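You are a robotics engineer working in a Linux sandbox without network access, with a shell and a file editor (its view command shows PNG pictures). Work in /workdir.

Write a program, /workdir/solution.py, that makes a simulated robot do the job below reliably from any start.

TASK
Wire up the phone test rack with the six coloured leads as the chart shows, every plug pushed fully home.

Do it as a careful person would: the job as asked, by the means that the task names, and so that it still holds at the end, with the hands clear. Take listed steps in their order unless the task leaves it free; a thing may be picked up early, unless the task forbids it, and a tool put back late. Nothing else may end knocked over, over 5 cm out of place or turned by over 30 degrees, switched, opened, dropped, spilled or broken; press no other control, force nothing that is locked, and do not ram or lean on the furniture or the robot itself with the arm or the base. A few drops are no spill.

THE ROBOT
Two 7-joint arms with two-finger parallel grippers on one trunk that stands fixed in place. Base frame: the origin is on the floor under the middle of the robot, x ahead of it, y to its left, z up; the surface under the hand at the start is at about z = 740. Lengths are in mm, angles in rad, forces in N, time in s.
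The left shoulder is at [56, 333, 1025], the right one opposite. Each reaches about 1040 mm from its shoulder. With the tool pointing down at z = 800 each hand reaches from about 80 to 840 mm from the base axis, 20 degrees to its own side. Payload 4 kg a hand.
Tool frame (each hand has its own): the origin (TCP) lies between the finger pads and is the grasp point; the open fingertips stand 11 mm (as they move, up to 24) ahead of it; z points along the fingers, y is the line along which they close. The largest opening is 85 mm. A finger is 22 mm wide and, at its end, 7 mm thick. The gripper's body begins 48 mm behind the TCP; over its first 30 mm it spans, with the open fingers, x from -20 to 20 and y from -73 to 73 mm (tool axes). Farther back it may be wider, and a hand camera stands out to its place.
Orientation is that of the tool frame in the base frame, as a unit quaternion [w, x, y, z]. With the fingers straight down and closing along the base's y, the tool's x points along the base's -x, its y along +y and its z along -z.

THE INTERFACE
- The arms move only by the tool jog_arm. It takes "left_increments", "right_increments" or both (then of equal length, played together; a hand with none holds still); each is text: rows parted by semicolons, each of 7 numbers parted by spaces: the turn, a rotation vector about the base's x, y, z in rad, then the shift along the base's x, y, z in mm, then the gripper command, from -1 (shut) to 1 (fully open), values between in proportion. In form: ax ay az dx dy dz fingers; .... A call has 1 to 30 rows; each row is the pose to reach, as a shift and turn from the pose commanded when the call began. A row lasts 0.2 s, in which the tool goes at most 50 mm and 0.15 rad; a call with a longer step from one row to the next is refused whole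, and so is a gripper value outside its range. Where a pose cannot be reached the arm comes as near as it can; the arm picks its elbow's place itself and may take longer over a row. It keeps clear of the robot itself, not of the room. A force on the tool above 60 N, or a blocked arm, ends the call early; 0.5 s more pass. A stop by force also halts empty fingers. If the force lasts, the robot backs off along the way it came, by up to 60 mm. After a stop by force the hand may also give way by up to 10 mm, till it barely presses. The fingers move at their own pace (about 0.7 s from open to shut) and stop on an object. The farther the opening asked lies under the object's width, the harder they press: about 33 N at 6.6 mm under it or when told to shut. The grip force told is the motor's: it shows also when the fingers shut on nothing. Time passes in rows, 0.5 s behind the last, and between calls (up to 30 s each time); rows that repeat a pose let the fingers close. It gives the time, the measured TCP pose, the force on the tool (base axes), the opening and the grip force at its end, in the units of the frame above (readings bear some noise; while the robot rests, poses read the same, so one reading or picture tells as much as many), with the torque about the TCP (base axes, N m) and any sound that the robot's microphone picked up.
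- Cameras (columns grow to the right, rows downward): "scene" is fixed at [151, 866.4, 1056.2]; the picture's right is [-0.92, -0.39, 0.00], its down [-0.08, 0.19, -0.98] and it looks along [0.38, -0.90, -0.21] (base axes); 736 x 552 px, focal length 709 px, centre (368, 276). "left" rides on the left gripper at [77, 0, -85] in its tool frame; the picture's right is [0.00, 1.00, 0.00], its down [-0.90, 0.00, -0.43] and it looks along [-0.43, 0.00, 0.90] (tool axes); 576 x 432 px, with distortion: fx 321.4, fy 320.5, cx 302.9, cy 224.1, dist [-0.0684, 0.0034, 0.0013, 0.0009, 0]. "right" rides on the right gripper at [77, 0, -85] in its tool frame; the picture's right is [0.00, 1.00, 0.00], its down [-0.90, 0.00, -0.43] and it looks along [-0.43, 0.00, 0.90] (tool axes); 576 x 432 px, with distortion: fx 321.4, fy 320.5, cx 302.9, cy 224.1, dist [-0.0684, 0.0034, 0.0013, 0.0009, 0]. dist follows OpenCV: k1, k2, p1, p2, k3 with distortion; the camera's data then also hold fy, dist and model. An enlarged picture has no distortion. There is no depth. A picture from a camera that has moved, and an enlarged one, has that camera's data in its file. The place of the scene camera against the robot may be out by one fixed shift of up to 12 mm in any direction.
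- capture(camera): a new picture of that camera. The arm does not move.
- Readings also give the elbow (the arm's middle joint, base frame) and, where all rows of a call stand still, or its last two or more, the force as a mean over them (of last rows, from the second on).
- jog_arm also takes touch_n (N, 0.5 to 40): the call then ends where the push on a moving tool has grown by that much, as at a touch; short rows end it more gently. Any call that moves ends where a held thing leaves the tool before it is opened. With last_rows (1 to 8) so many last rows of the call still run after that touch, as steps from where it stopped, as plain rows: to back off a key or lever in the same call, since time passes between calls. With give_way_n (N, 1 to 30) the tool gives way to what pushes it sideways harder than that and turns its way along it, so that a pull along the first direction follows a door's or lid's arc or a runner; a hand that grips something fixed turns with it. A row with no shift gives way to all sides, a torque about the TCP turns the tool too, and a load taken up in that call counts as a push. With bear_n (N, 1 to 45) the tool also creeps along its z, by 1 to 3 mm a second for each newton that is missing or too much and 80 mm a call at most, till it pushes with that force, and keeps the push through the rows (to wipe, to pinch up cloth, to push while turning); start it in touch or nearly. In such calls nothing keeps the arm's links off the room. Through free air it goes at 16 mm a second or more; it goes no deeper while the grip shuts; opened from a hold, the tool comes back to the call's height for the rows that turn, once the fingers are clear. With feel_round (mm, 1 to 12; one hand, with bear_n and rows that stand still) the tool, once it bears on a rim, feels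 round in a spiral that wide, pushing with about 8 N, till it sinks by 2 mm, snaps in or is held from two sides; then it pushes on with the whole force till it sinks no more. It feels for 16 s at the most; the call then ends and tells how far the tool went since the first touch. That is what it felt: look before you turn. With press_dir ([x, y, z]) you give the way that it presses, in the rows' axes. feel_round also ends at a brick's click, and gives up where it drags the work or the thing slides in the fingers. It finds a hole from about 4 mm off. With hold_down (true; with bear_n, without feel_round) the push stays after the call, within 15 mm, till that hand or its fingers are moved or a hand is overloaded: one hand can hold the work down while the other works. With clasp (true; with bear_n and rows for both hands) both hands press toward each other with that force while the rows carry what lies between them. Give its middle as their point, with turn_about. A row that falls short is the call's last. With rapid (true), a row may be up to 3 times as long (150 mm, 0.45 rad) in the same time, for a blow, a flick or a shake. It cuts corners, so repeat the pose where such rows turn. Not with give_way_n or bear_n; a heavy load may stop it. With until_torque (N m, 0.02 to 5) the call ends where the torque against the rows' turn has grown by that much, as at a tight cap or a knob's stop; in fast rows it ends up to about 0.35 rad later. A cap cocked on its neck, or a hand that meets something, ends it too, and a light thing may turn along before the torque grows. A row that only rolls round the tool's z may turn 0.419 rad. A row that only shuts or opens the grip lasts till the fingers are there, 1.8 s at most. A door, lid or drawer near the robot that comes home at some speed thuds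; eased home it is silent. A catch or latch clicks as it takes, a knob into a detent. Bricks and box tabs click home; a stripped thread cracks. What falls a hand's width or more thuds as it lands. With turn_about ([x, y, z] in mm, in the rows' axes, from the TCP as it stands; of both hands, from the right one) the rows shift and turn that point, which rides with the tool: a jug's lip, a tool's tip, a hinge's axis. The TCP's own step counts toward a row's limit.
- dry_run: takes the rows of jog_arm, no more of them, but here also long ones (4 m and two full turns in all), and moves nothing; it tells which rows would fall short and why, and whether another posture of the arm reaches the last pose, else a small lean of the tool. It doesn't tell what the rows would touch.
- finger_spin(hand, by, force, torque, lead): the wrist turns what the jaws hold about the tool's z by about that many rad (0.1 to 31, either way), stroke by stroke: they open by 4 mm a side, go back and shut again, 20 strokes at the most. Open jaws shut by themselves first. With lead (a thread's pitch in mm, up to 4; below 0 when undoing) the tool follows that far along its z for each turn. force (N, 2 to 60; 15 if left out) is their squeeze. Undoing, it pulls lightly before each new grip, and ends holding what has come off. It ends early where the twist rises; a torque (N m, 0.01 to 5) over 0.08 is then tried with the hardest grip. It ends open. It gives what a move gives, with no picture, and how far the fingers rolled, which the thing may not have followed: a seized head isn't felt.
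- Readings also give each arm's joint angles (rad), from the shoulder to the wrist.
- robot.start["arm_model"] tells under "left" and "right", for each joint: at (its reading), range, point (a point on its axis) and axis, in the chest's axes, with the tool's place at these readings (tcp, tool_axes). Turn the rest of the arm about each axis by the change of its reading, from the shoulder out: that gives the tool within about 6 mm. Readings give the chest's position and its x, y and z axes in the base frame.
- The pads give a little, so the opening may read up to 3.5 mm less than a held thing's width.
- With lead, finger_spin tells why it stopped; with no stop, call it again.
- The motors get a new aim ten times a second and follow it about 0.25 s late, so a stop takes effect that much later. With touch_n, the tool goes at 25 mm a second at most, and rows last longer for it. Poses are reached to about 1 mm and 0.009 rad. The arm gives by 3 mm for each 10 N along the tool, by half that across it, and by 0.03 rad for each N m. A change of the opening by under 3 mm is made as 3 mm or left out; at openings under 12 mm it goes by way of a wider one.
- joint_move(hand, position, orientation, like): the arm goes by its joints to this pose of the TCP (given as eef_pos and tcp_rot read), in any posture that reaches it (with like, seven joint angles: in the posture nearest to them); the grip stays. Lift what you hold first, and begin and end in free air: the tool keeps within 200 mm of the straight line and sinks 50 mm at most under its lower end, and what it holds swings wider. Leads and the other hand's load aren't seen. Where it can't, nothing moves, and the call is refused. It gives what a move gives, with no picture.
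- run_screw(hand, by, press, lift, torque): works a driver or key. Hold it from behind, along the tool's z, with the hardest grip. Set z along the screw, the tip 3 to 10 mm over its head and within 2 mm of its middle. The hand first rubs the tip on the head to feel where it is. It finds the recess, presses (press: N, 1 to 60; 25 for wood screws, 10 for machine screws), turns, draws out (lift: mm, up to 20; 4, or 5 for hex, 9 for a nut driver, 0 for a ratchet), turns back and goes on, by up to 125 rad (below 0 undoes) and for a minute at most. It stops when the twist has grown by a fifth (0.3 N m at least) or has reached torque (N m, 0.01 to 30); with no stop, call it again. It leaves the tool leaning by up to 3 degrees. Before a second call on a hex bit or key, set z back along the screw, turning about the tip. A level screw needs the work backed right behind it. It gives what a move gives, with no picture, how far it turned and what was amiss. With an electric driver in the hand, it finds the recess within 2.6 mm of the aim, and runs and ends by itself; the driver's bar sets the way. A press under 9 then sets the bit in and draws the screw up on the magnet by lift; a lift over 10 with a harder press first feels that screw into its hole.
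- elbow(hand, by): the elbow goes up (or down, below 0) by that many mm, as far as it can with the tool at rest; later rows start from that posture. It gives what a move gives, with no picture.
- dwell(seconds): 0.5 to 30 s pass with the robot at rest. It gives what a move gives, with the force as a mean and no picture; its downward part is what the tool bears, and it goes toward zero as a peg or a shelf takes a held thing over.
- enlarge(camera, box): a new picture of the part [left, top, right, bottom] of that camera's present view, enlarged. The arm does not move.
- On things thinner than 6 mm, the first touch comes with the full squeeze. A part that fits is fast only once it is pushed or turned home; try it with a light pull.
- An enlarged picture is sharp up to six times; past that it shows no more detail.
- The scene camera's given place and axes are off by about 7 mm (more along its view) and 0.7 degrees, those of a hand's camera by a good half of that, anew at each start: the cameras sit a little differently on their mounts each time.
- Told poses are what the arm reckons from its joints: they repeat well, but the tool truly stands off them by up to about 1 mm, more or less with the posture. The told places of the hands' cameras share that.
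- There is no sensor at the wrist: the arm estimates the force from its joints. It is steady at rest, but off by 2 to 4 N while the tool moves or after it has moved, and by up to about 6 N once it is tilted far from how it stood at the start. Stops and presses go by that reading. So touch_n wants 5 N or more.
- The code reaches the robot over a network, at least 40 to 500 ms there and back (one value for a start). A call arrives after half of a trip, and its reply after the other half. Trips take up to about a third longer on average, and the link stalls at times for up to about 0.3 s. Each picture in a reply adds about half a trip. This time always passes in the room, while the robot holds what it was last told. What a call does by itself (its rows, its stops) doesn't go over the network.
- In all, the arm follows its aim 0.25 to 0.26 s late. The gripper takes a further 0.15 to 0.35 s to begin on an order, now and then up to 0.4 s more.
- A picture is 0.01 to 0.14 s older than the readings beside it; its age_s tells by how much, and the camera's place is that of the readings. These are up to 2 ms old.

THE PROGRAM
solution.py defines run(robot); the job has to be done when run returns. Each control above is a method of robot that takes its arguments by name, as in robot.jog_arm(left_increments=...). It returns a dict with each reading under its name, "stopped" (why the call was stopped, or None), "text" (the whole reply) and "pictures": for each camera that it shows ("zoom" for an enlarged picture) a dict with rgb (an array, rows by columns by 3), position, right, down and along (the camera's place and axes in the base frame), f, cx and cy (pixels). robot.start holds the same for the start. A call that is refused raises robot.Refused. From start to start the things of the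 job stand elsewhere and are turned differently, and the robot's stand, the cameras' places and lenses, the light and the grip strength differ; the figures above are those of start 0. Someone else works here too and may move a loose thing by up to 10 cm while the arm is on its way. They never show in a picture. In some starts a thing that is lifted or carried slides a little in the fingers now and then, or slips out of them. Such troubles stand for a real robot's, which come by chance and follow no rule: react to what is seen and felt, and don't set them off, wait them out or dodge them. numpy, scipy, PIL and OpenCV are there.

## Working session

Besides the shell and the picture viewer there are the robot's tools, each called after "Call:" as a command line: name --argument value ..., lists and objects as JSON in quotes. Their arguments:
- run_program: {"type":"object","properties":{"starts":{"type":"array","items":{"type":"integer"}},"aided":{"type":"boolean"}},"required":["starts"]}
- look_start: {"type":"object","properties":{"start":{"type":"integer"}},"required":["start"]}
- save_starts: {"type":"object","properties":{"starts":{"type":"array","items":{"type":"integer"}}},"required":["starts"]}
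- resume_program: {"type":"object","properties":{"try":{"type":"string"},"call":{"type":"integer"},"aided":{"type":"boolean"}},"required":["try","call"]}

Start 0 reads:
time_s: 0.0
left_eef_pos: [427.2, 336.4, 1097.3]
left_tcp_rot: [0.001, -0.001, 1.0, 0.0]
left_ft_force: [0.0, 0.0, 0.0]
left_moment: [0.0, 0.0, 0.0]
left_grip_width: 85.1
left_finger_force: 0.0
left_joint angles: [-0.97, 0.614, -1.677, 1.525, 0.614, 1.669, 2.478]
left_elbow: [184.1, 532.9, 1372.1]
right_eef_pos: [450.0, -93.2, 1031.4]
right_tcp_rot: [0.0, 0.0, 1.0, 0.0]
right_ft_force: [0.0, 0.0, 0.0]
right_moment: [0.0, 0.0, 0.0]
right_grip_width: 85.1
right_finger_force: 0.0
right_joint angles: [0.218, 0.414, -0.492, 1.435, 0.195, 1.34, 2.424]
right_elbow: [224.0, -299.9, 1410.9]
chest position: [0.1, 0.2, 1024.7]
chest axes: [[1.0, 0.0004, 0.0], [-0.0004, 1.0, 0.0], [0.0, 0.0, 1.0]]
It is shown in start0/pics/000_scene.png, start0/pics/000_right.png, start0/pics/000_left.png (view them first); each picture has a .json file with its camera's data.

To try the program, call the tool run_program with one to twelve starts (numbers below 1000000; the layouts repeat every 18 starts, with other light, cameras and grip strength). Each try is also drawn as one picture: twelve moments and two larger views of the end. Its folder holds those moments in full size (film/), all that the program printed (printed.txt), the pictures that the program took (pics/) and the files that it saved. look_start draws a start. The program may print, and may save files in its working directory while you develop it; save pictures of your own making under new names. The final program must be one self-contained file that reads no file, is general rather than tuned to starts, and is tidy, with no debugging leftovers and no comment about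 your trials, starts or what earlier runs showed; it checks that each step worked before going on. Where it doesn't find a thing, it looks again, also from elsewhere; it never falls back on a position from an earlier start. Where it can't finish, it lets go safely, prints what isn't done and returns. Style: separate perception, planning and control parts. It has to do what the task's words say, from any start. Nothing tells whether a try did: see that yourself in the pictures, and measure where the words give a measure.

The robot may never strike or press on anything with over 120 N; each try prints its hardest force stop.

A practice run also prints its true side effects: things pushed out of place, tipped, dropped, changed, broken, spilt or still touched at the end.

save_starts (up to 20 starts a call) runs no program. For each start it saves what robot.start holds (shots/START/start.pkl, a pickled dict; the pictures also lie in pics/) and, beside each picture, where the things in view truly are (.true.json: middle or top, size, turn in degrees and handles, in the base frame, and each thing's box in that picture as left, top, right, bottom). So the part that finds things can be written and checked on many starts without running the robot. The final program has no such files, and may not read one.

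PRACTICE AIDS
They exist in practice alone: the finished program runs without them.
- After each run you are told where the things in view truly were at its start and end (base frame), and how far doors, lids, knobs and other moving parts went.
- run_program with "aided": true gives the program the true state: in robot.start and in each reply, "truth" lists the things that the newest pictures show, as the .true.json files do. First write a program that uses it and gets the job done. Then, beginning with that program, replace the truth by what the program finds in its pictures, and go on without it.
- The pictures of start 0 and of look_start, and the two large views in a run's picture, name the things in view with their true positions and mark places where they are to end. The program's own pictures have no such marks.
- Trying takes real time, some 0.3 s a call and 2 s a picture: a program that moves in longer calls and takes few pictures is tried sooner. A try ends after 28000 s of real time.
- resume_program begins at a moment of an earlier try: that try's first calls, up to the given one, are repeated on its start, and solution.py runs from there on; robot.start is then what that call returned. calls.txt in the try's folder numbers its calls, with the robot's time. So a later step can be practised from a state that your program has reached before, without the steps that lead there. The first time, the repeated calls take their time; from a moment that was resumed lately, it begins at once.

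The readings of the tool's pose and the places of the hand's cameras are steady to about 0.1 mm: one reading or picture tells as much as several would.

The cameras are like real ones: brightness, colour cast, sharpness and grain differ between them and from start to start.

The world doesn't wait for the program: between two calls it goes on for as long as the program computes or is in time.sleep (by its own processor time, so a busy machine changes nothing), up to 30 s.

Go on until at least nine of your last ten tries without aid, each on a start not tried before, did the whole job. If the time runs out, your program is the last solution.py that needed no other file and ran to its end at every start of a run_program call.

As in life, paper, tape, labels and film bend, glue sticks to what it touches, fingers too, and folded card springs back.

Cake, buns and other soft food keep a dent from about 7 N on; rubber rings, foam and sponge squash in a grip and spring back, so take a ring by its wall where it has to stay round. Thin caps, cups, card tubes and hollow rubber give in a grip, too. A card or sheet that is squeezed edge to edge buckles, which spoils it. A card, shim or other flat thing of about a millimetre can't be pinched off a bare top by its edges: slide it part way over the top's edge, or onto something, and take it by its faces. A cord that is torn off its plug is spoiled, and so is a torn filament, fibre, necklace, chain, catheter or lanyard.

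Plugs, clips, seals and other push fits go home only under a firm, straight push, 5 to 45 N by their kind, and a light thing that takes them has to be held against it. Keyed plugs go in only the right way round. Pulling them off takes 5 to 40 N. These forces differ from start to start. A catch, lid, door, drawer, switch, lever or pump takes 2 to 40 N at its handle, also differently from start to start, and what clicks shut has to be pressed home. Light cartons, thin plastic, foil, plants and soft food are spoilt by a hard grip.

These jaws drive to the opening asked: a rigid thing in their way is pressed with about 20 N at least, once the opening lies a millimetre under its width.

```bash
cd /workdir; ls -laR . | head -50; cat start0/pics/*.json; nproc; free -g; python3 --version
```

```text
.:
total 16
drwxr-xr-x  4 agent agent 4096 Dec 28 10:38 .
drwxr-xr-x 22 root  root  4096 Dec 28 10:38 ..
drwxr-xr-x  2 agent agent 4096 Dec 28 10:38 pics
drwxr-xr-x  3 agent agent 4096 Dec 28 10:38 start0

./pics:
total 8
drwxr-xr-x 2 agent agent 4096 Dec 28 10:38 .
drwxr-xr-x 4 agent agent 4096 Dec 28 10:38 ..

./start0:
total 12
drwxr-xr-x 3 agent agent 4096 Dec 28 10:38 .
drwxr-xr-x 4 agent agent 4096 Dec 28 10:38 ..
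drwxr-xr-x 2 agent agent 4096 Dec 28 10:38 pics

./start0/pics:
total 1248
drwxr-xr-x 2 agent agent   4096 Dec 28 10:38 .
drwxr-xr-x 3 agent agent   4096 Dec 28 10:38 ..
-rw-r--r-- 1 agent agent    268 Jan  1  1970 000_left.json
-rw-r--r-- 1 agent agent 299522 Jan  1  1970 000_left.png
-rw-r--r-- 1 agent agent    269 Jan  1  1970 000_right.json
-rw-r--r-- 1 agent agent 384955 Jan  1  1970 000_right.png
-rw-r--r-- 1 agent agent    194 Jan  1  1970 000_scene.json
-rw-r--r-- 1 agent agent 567987 Jan  1  1970 000_scene.png
{"position": [349.6, 336.3, 1181.8], "right": [-0.0026, 1.0, -0.001], "down": [0.902, 0.0027, 0.4318], "along": [0.4318, 0.0003, -0.902], "f": 321.4, "cx": 302.9, "cy": 224.1, "fy": 320.5, "dist": [-0.0684, 0.0034, 0.0013, 0.0009, 0], "model": "radial", "age_s": 0.08}{"position": [372.4, -93.1, 1115.9], "right": [-0.001, 1.0, -0.0005], "down": [0.9027, 0.0011, 0.4302], "along": [0.4302, -0.0, -0.9027], "f": 321.4, "cx": 302.9, "cy": 224.1, "fy": 320.5, "dist": [-0.0684, 0.0034, 0.0013, 0.0009, 0], "model": "radial", "age_s": 0.081}{"position": [151.0, 866.4, 1056.2], "right": [-0.9208, -0.39, 0.0], "down": [-0.0804, 0.1899, -0.9785], "along": [0.3816, -0.901, -0.2063], "f": 708.6, "cx": 368.0, "cy": 276.0, "age_s": 0.071}2
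               total        used        free      shared  buff/cache   available
Mem:               3           0           3           0           0           3
Swap:              0           0           0
Python 3.13.15
```

View /workdir/start0/pics/000_scene.png

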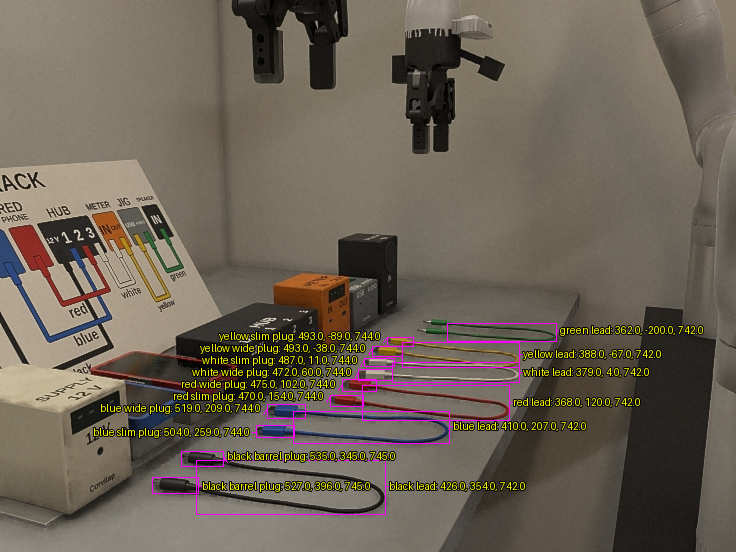

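View /workdir/start0/pics/000_right.png

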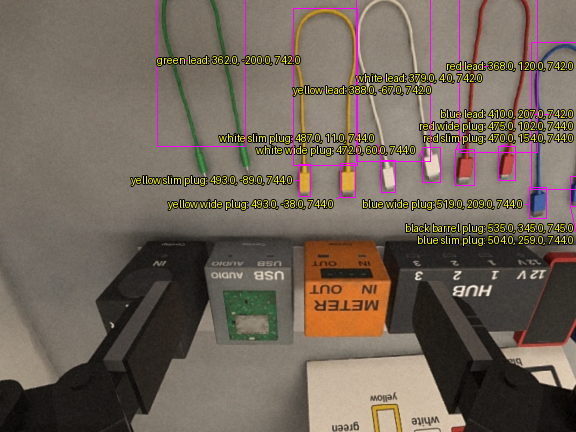

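View /workdir/start0/pics/000_left.png

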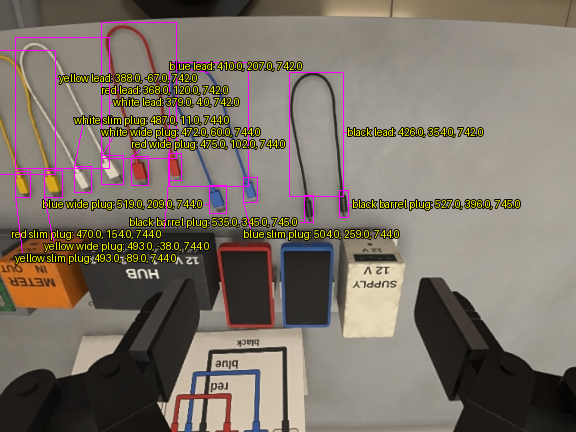

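Call:
save_starts --starts '[0,1,2,3,4,5,6,7,8,9,10,11,12,13,14,15,16,17]'

```text
shots/0: start.pkl, pics/000_scene.true.json, pics/000_right.true.json, pics/000_left.true.json
shots/1: start.pkl, pics/000_scene.true.json, pics/000_right.true.json, pics/000_left.true.json
shots/2: start.pkl, pics/000_scene.true.json, pics/000_right.true.json, pics/000_left.true.json
shots/3: start.pkl, pics/000_scene.true.json, pics/000_right.true.json, pics/000_left.true.json
shots/4: start.pkl, pics/000_scene.true.json, pics/000_right.true.json, pics/000_left.true.json
shots/5: start.pkl, pics/000_scene.true.json, pics/000_right.true.json, pics/000_left.true.json
shots/6: start.pkl, pics/000_scene.true.json, pics/000_right.true.json, pics/000_left.true.json
shots/7: start.pkl, pics/000_scene.true.json, pics/000_right.true.json, pics/000_left.true.json
shots/8: start.pkl, pics/000_scene.true.json, pics/000_right.true.json, pics/000_left.true.json
shots/9: start.pkl, pics/000_scene.true.json, pics/000_right.true.json, pics/000_left.true.json
shots/10: start.pkl, pics/000_scene.true.json, pics/000_right.true.json, pics/000_left.true.json
shots/11: start.pkl, pics/000_scene.true.json, pics/000_right.true.json, pics/000_left.true.json
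shots/12: start.pkl, pics/000_scene.true.json, pics/000_right.true.json, pics/000_left.true.json
shots/13: start.pkl, pics/000_scene.true.json, pics/000_right.true.json, pics/000_left.true.json
shots/14: start.pkl, pics/000_scene.true.json, pics/000_right.true.json, pics/000_left.true.json
shots/15: start.pkl, pics/000_scene.true.json, pics/000_right.true.json, pics/000_left.true.json
shots/16: start.pkl, pics/000_scene.true.json, pics/000_right.true.json, pics/000_left.true.json
shots/17: start.pkl, pics/000_scene.true.json, pics/000_right.true.json, pics/000_left.true.json
```

Call:
look_start --start 1

```text
time_s: 0.0
left_eef_pos: [423.2, 179.8, 1085.5]
left_tcp_rot: [0.0, 0.0, 1.0, 0.0]
left_ft_force: [0.0, 0.0, 0.0]
left_moment: [0.0, 0.0, 0.0]
left_grip_width: 85.2
left_finger_force: 0.0
left_joint angles: [-0.007, 0.234, -0.511, 1.497, 0.115, 1.443, 2.634]
left_elbow: [154.0, 337.0, 1434.8]
right_eef_pos: [423.5, -180.7, 1072.1]
right_tcp_rot: [0.0, 0.001, 1.0, 0.001]
right_ft_force: [0.0, 0.0, 0.0]
right_moment: [0.0, 0.0, 0.0]
right_grip_width: 85.2
right_finger_force: 0.0
right_joint angles: [-0.323, 0.333, -0.981, 1.527, 0.278, 1.428, 2.47]
right_elbow: [182.9, -379.9, 1424.0]
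chest position: [-0.2, 0.0, 1024.7]
chest axes: [[1.0, 0.0, 0.0], [0.0, 1.0, 0.0], [0.0, 0.0, 1.0]]
pictures: runs/002_start1/pics/000_scene.png, runs/002_start1/pics/000_right.png, runs/002_start1/pics/000_left.png
```

```bash
cd /workdir; ls -R shots/0 runs; cat shots/0/pics/000_scene.true.json | python3 -m json.tool --compact | head -c 6000; echo; cat shots/0/pics/000_right.true.json; python3 -c "
import pickle
d=pickle.load(open('shots/0/start.pkl','rb'))
for k,v in d.items():
    if k=='pictures':
        for c,p in v.items(): print(c,{a:(b if a!='rgb' else b.shape) for a,b in p.items()})
    else: print(k,v)
"; pip list 2>/dev/null
```

```text
runs:
002_start1

runs/002_start1:
pics

runs/002_start1/pics:
000_left.json
000_left.png
000_right.json
000_right.png
000_scene.json
000_scene.png

shots/0:
pics
start.pkl

shots/0/pics:
000_left.json
000_left.png
000_left.true.json
000_right.json
000_right.png
000_right.true.json
000_scene.json
000_scene.png
000_scene.true.json
{"time_s":0.0,"things":[{"name":"black lead","centre":[426.0,354.0,742.0],"corners":[[353.0,360.0,742.0],[361.0,329.0,742.0],[516.0,342.0,745.0],[508.0,393.0,745.0]],"top_z":745.0,"box":[196,460,385,514]},{"name":"black barrel plug","centre":[527.0,396.0,745.0],"size":[11.0,11.0,42.0],"yaw":-81.0,"tilt":90,"foot_top_z":[740.0,751.0],"box":[152,477,198,493]},{"name":"black barrel plug","centre":[535.0,345.0,745.0],"size":[11.0,11.0,42.0],"yaw":-81.0,"tilt":90,"foot_top_z":[740.0,751.0],"box":[181,451,223,466]},{"name":"blue lead","centre":[410.0,207.0,742.0],"corners":[[342.0,207.0,742.0],[354.0,169.0,742.0],[500.0,204.0,744.0],[487.0,255.0,744.0]],"top_z":744.0,"box":[293,411,449,443]},{"name":"blue slim plug","centre":[504.0,259.0,744.0],"size":[12.0,8.0,40.0],"yaw":-75.0,"tilt":90,"foot_top_z":[740.0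,748.0],"box":[256,425,294,437]},{"name":"blue wide plug","centre":[519.0,209.0,744.0],"size":[16.0,9.0,42.0],"yaw":-75.0,"tilt":90,"foot_top_z":[740.0,749.0],"box":[267,404,305,418]},{"name":"red lead","centre":[368.0,120.0,742.0],"corners":[[300.0,133.0,742.0],[300.0,93.0,742.0],[456.0,101.0,744.0],[452.0,152.0,744.0]],"top_z":744.0,"box":[362,385,509,420]},{"name":"red slim plug","centre":[470.0,154.0,744.0],"size":[12.0,8.0,40.0],"yaw":-86.0,"tilt":90,"foot_top_z":[740.0,748.0],"box":[330,395,363,406]},{"name":"red wide plug","centre":[475.0,102.0,744.0],"size":[16.0,9.0,42.0],"yaw":-86.0,"tilt":90,"foot_top_z":[740.0,749.0],"box":[342,379,376,391]},{"name":"white lead","centre":[379.0,4.0,742.0],"corners":[[306.0,-1.0,742.0],[318.0,-31.0,742.0],[469.0,6.0,744.0],[454.0,54.0,744.0]],"top_z":744.0,"box":[392,362,519,382]},{"name":"white wide plug","centre":[472.0,60.0,744.0],"size":[16.0,9.0,42.0],"yaw":-71.0,"tilt":90,"foot_top_z":[740.0,749.0],"box":[358,369,392,380]},{"name":"white slim plug","centre":[487.0,11.0,744.0],"size":[12.0,8.0,40.0],"yaw":-75.0,"tilt":90,"foot_top_z":[740.0,748.0],"box":[364,358,394,366]},{"name":"yellow lead","centre":[388.0,-67.0,742.0],"corners":[[323.0,-47.0,742.0],[325.0,-91.0,742.0],[476.0,-90.0,744.0],[474.0,-38.0,744.0]],"top_z":744.0,"box":[402,342,519,367]},{"name":"yellow wide plug","centre":[493.0,-38.0,744.0],"size":[16.0,9.0,42.0],"yaw":-87.0,"tilt":90,"foot_top_z":[740.0,749.0],"box":[372,346,402,356]},{"name":"yellow slim plug","centre":[493.0,-89.0,744.0],"size":[12.0,8.0,40.0],"yaw":-89.0,"tilt":90,"foot_top_z":[740.0,748.0],"box":[387,337,413,346]},{"name":"green lead","centre":[362.0,-200.0,742.0],"corners":[[289.0,-194.0,742.0],[296.0,-225.0,742.0],[452.0,-213.0,744.0],[444.0,-162.0,744.0]],"top_z":744.0,"box":[447,323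,556,341]}]}

{"time_s": 0.0, "things": [{"name": "black lead", "centre": [426.0, 354.0, 742.0], "corners": [[353.0, 360.0, 742.0], [361.0, 329.0, 742.0], [516.0, 342.0, 745.0], [508.0, 393.0, 745.0]], "top_z": 745.0}, {"name": "black barrel plug", "centre": [527.0, 396.0, 745.0], "size": [11.0, 11.0, 42.0], "yaw": -81.0, "tilt": 90, "foot_top_z": [740.0, 751.0]}, {"name": "black barrel plug", "centre": [535.0, 345.0, 745.0], "size": [11.0, 11.0, 42.0], "yaw": -81.0, "tilt": 90, "foot_top_z": [740.0, 751.0], "box": [619, 208, 623, 228]}, {"name": "blue lead", "centre": [410.0, 207.0, 742.0], "corners": [[342.0, 207.0, 742.0], [354.0, 169.0, 742.0], [500.0, 204.0, 744.0], [487.0, 255.0, 744.0]], "top_z": 744.0, "box": [531, 42, 594, 189]}, {"name": "blue slim plug", "centre": [504.0, 259.0, 744.0], "size": [12.0, 8.0, 40.0], "yaw": -75.0, "tilt": 90, "foot_top_z": [740.0, 748.0], "box": [570, 176, 584, 206]}, {"name": "blue wide plug", "centre": [519.0, 209.0, 744.0], "size": [16.0, 9.0, 42.0], "yaw": -75.0, "tilt": 90, "foot_top_z": [740.0, 749.0], "box": [529, 187, 546, 218]}, {"name": "red lead", "centre": [368.0, 120.0, 742.0], "corners": [[300.0, 133.0, 742.0], [300.0, 93.0, 742.0], [456.0, 101.0, 744.0], [452.0, 152.0, 744.0]], "top_z": 744.0, "box": [459, -15, 537, 152]}, {"name": "red slim plug", "centre": [470.0, 154.0, 744.0], "size": [12.0, 8.0, 40.0], "yaw": -86.0, "tilt": 90, "foot_top_z": [740.0, 748.0], "box": [498, 146, 515, 180]}, {"name": "red wide plug", "centre": [475.0, 102.0, 744.0], "size": [16.0, 9.0, 42.0], "yaw": -86.0, "tilt": 90, "foot_top_z": [740.0, 749.0], "box": [455, 149, 474, 185]}, {"name": "white lead", "centre": [379.0, 4.0, 742.0], "corners": [[306.0, -1.0, 742.0], [318.0, -31.0, 742.0], [469.0, 6.0, 744.0], [454.0, 54.0, 744.0]], "top_z":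 744.0, "box": [356, -3, 430, 161]}, {"name": "white wide plug", "centre": [472.0, 60.0, 744.0], "size": [16.0, 9.0, 42.0], "yaw": -71.0, "tilt": 90, "foot_top_z": [740.0, 749.0], "box": [422, 147, 440, 182]}, {"name": "white slim plug", "centre": [487.0, 11.0, 744.0], "size": [12.0, 8.0, 40.0], "yaw": -75.0, "tilt": 90, "foot_top_z": [740.0, 748.0], "box": [381, 160, 395, 192]}, {"name": "yellow lead", "centre": [388.0, -67.0, 742.0], "corners": [[323.0, -47.0, 742.0], [325.0, -91.0, 742.0], [476.0, -90.0, 744.0], [474.0, -38.0, 744.0]], "top_z": 744.0, "box": [293, 8, 357, 165]}, {"name": "yellow wide plug", "centre": [493.0, -38.0, 744.0], "size": [16.0, 9.0, 42.0], "yaw": -87.0, "tilt": 90, "foot_top_z": [740.0, 749.0], "box": [340, 163, 355, 197]}, {"name": "yellow slim plug", "centre": [493.0, -89.0, 744.0], "size": [12.0, 8.0, 40.0], "yaw": -89.0, "tilt": 90, "foot_top_z": [740.0, 748.0], "box": [299, 164, 310, 196]}, {"name": "green lead", "centre": [362.0, -200.0, 742.0], "corners": [[289.0, -194.0, 742.0], [296.0, -225.0, 742.0], [452.0, -213.0, 744.0], [444.0, -162.0, 744.0]], "top_z": 744.0, "box": [157, -23, 245, 146]}]}stopped None
text time_s: 0.0
left_eef_pos: [427.2, 336.4, 1097.3]
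left_tcp_rot: [0.001, -0.001, 1.0, 0.0]
left_ft_force: [0.0, 0.0, 0.0]
left_moment: [0.0, 0.0, 0.0]
left_grip_width: 85.1
left_finger_force: 0.0
left_joint angles: [-0.97, 0.614, -1.677, 1.525, 0.614, 1.669, 2.478]
left_elbow: [184.1, 532.9, 1372.1]
right_eef_pos: [450.0, -93.2, 1031.4]
right_tcp_rot: [0.0, 0.0, 1.0, 0.0]
right_ft_force: [0.0, 0.0, 0.0]
right_moment: [0.0, 0.0, 0.0]
right_grip_width: 85.1
right_finger_force: 0.0
right_joint angles: [0.218, 0.414, -0.492, 1.435, 0.195, 1.34, 2.424]
right_elbow: [224.0, -299.9, 1410.9]
chest position: [0.1, 0.2, 1024.7]
chest axes: [[1.0, 0.0004, 0.0], [-0.0004, 1.0, 0.0], [0.0, 0.0, 1.0]]
time_s 0.0
left_eef_pos [427.2, 336.4, 1097.3]
left_tcp_rot [0.001, -0.001, 1.0, 0.0]
left_ft_force [0.0, 0.0, 0.0]
left_moment [0.0, 0.0, 0.0]
left_grip_width 85.1
left_finger_force 0.0
left_joint angles [-0.97, 0.614, -1.677, 1.525, 0.614, 1.669, 2.478]
left_elbow [184.1, 532.9, 1372.1]
right_eef_pos [450.0, -93.2, 1031.4]
right_tcp_rot [0.0, 0.0, 1.0, 0.0]
right_ft_force [0.0, 0.0, 0.0]
right_moment [0.0, 0.0, 0.0]
right_grip_width 85.1
right_finger_force 0.0
right_joint angles [0.218, 0.414, -0.492, 1.435, 0.195, 1.34, 2.424]
right_elbow [224.0, -299.9, 1410.9]
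chest position [0.1, 0.2, 1024.7]
chest axes [[1.0, 0.0004, 0.0], [-0.0004, 1.0, 0.0], [0.0, 0.0, 1.0]]
scene {'position': array([ 151. ,  866.4, 1056.2]), 'right': array([-0.9208, -0.39  ,  0.    ]), 'down': array([-0.0804,  0.1899, -0.9785]), 'along': array([ 0.3816, -0.901 , -0.2063]), 'f': 708.6, 'cx': 368.0, 'cy': 276.0, 'age_s': 0.071, 'rgb': (552, 736, 3)}
right {'position': array([ 372.4,  -93.1, 1115.9]), 'right': array([-1.e-03,  1.e+00, -5.e-04]), 'down': array([0.9027, 0.0011, 0.4302]), 'along': array([ 0.4302, -0.    , -0.9027]), 'f': 321.4, 'cx': 302.9, 'cy': 224.1, 'fy': 320.5, 'dist': array([-0.0684,  0.0034,  0.0013,  0.0009,  0.    ]), 'model': 'radial', 'age_s': 0.081, 'rgb': (432, 576, 3)}
left {'position': array([ 349.6,  336.3, 1181.8]), 'right': array([-0.0026,  1.    , -0.001 ]), 'down': array([0.902 , 0.0027, 0.4318]), 'along': array([ 4.318e-01,  3.000e-04, -9.020e-01]), 'f': 321.4, 'cx': 302.9, 'cy': 224.1, 'fy': 320.5, 'dist': array([-0.0684,  0.0034,  0.0013,  0.0009,  0.    ]), 'model': 'radial', 'age_s': 0.08, 'rgb': (432, 576, 3)}
arm_model {'left': {'at': [-0.9697, 0.61418, -1.67691, 1.52542, 0.61401, 1.66784, 2.47802], 'range': [[-3.05433, 3.05433], [-2.19911, 2.19911], [-3.05433, 3.05433], [0.03491, 2.53073], [-3.05433, 3.05433], [-2.04204, 2.04204], [-3.05433, 3.05433]], 'point': [[60.0, 330.0, -128.4], [55.6, 333.0, 0.0], [118.9, 436.6, 171.9], [184.0, 532.7, 347.5], [344.1, 401.4, 371.6], [427.2, 336.5, 382.0], [427.3, 336.3, 214.5]], 'axis': [[0.0, 0.0, -1.0], [-0.8247, 0.5656, 0.0], [0.326, 0.4753, 0.8172], [0.547, 0.6102, -0.5731], [0.7851, -0.6115, 0.0981], [0.6145, 0.7889, 0.0003], [0.0011, -0.0005, -1.0]], 'slides': [False, False, False, False, False, False, False], 'tcp': [427.4, 336.2, 72.5], 'tool_axes': [[-1.0, -0.0019, -0.0011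], [-0.0019, 1.0, -0.0005], [0.0011, -0.0005, -1.0]]}, 'right': {'at': [0.21747, 0.41382, -0.49166, 1.43536, 0.196, 1.34111, 2.42339], 'range': [[-3.05433, 3.05433], [-2.19911, 2.19911], [-3.05433, 3.05433], [0.03491, 2.53073], [-3.05433, 3.05433], [-2.04204, 2.04204], [-3.05433, 3.05433]], 'point': [[60.0, -330.0, -128.4], [61.2, -335.2, 0.0], [145.1, -323.2, 192.6], [223.8, -300.1, 386.5], [372.7, -161.6, 340.2], [450.3, -93.6, 316.1], [450.1, -93.4, 148.7]], 'axis': [[0.0, 0.0, 1.0], [-0.2157, 0.9765, 0.0], [-0.3926, -0.0867, -0.9156], [-0.6122, 0.7676, 0.1898], [-0.7331, -0.6409, 0.2276], [-0.6582, 0.7529, 0.0002], [0.0001, -0.0001, 1.0]], 'slides': [False, False, False, False, False, False, False], 'tcp': [450.1, -93.4, 6.6], 'tool_axes': [[-1.0, -0.0003, 0.0001], [-0.0003, 1.0, 0.0001], [-0.0001, 0.0001, -1.0]]}}
```

View /workdir/runs/002_start1/pics/000_scene.png

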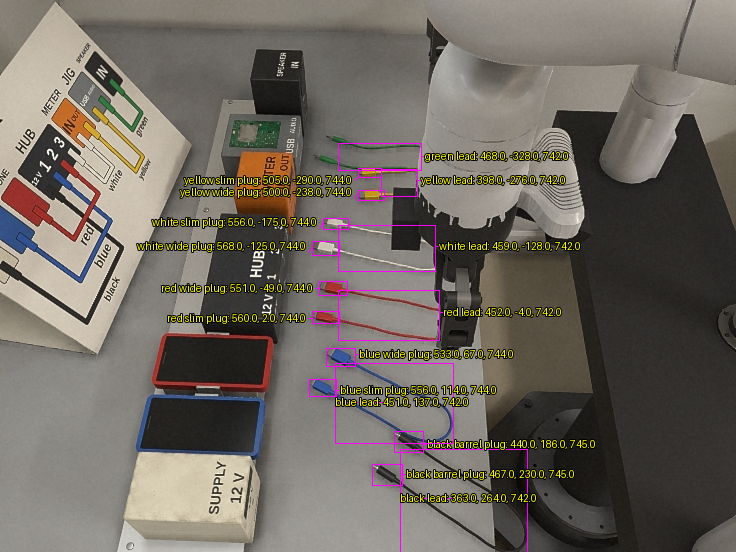

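```bash
cd /workdir; mkdir -p v; python3 -c "
import cv2,numpy as np
for k in range(3):
    ims=[cv2.imread(f'shots/{i}/pics/000_scene.png') for i in range(k*6,k*6+6)]
    for j,im in enumerate(ims): cv2.putText(im,str(k*6+j),(10,30),0,1,(0,0,255),2)
    cv2.imwrite(f'v/sc{k}.png',np.vstack([np.hstack(ims[0:2]),np.hstack(ims[2:4]),np.hstack(ims[4:6])]))
"; python3 -m pip list 2>/dev/null; python3 -c "import cv2,scipy,numpy,PIL;print(cv2.__version__,scipy.__version__,numpy.__version__,PIL.__version__)"; which gcc g++; fc-list | head
```

```text
4.12.0 1.16.1 2.3.5 12.3.0which: no gcc in (/usr/local/sbin:/usr/local/bin:/usr/sbin:/usr/bin:/sbin:/bin)
which: no g++ in (/usr/local/sbin:/usr/local/bin:/usr/sbin:/usr/bin:/sbin:/bin)
bash: fc-list: command not found
```

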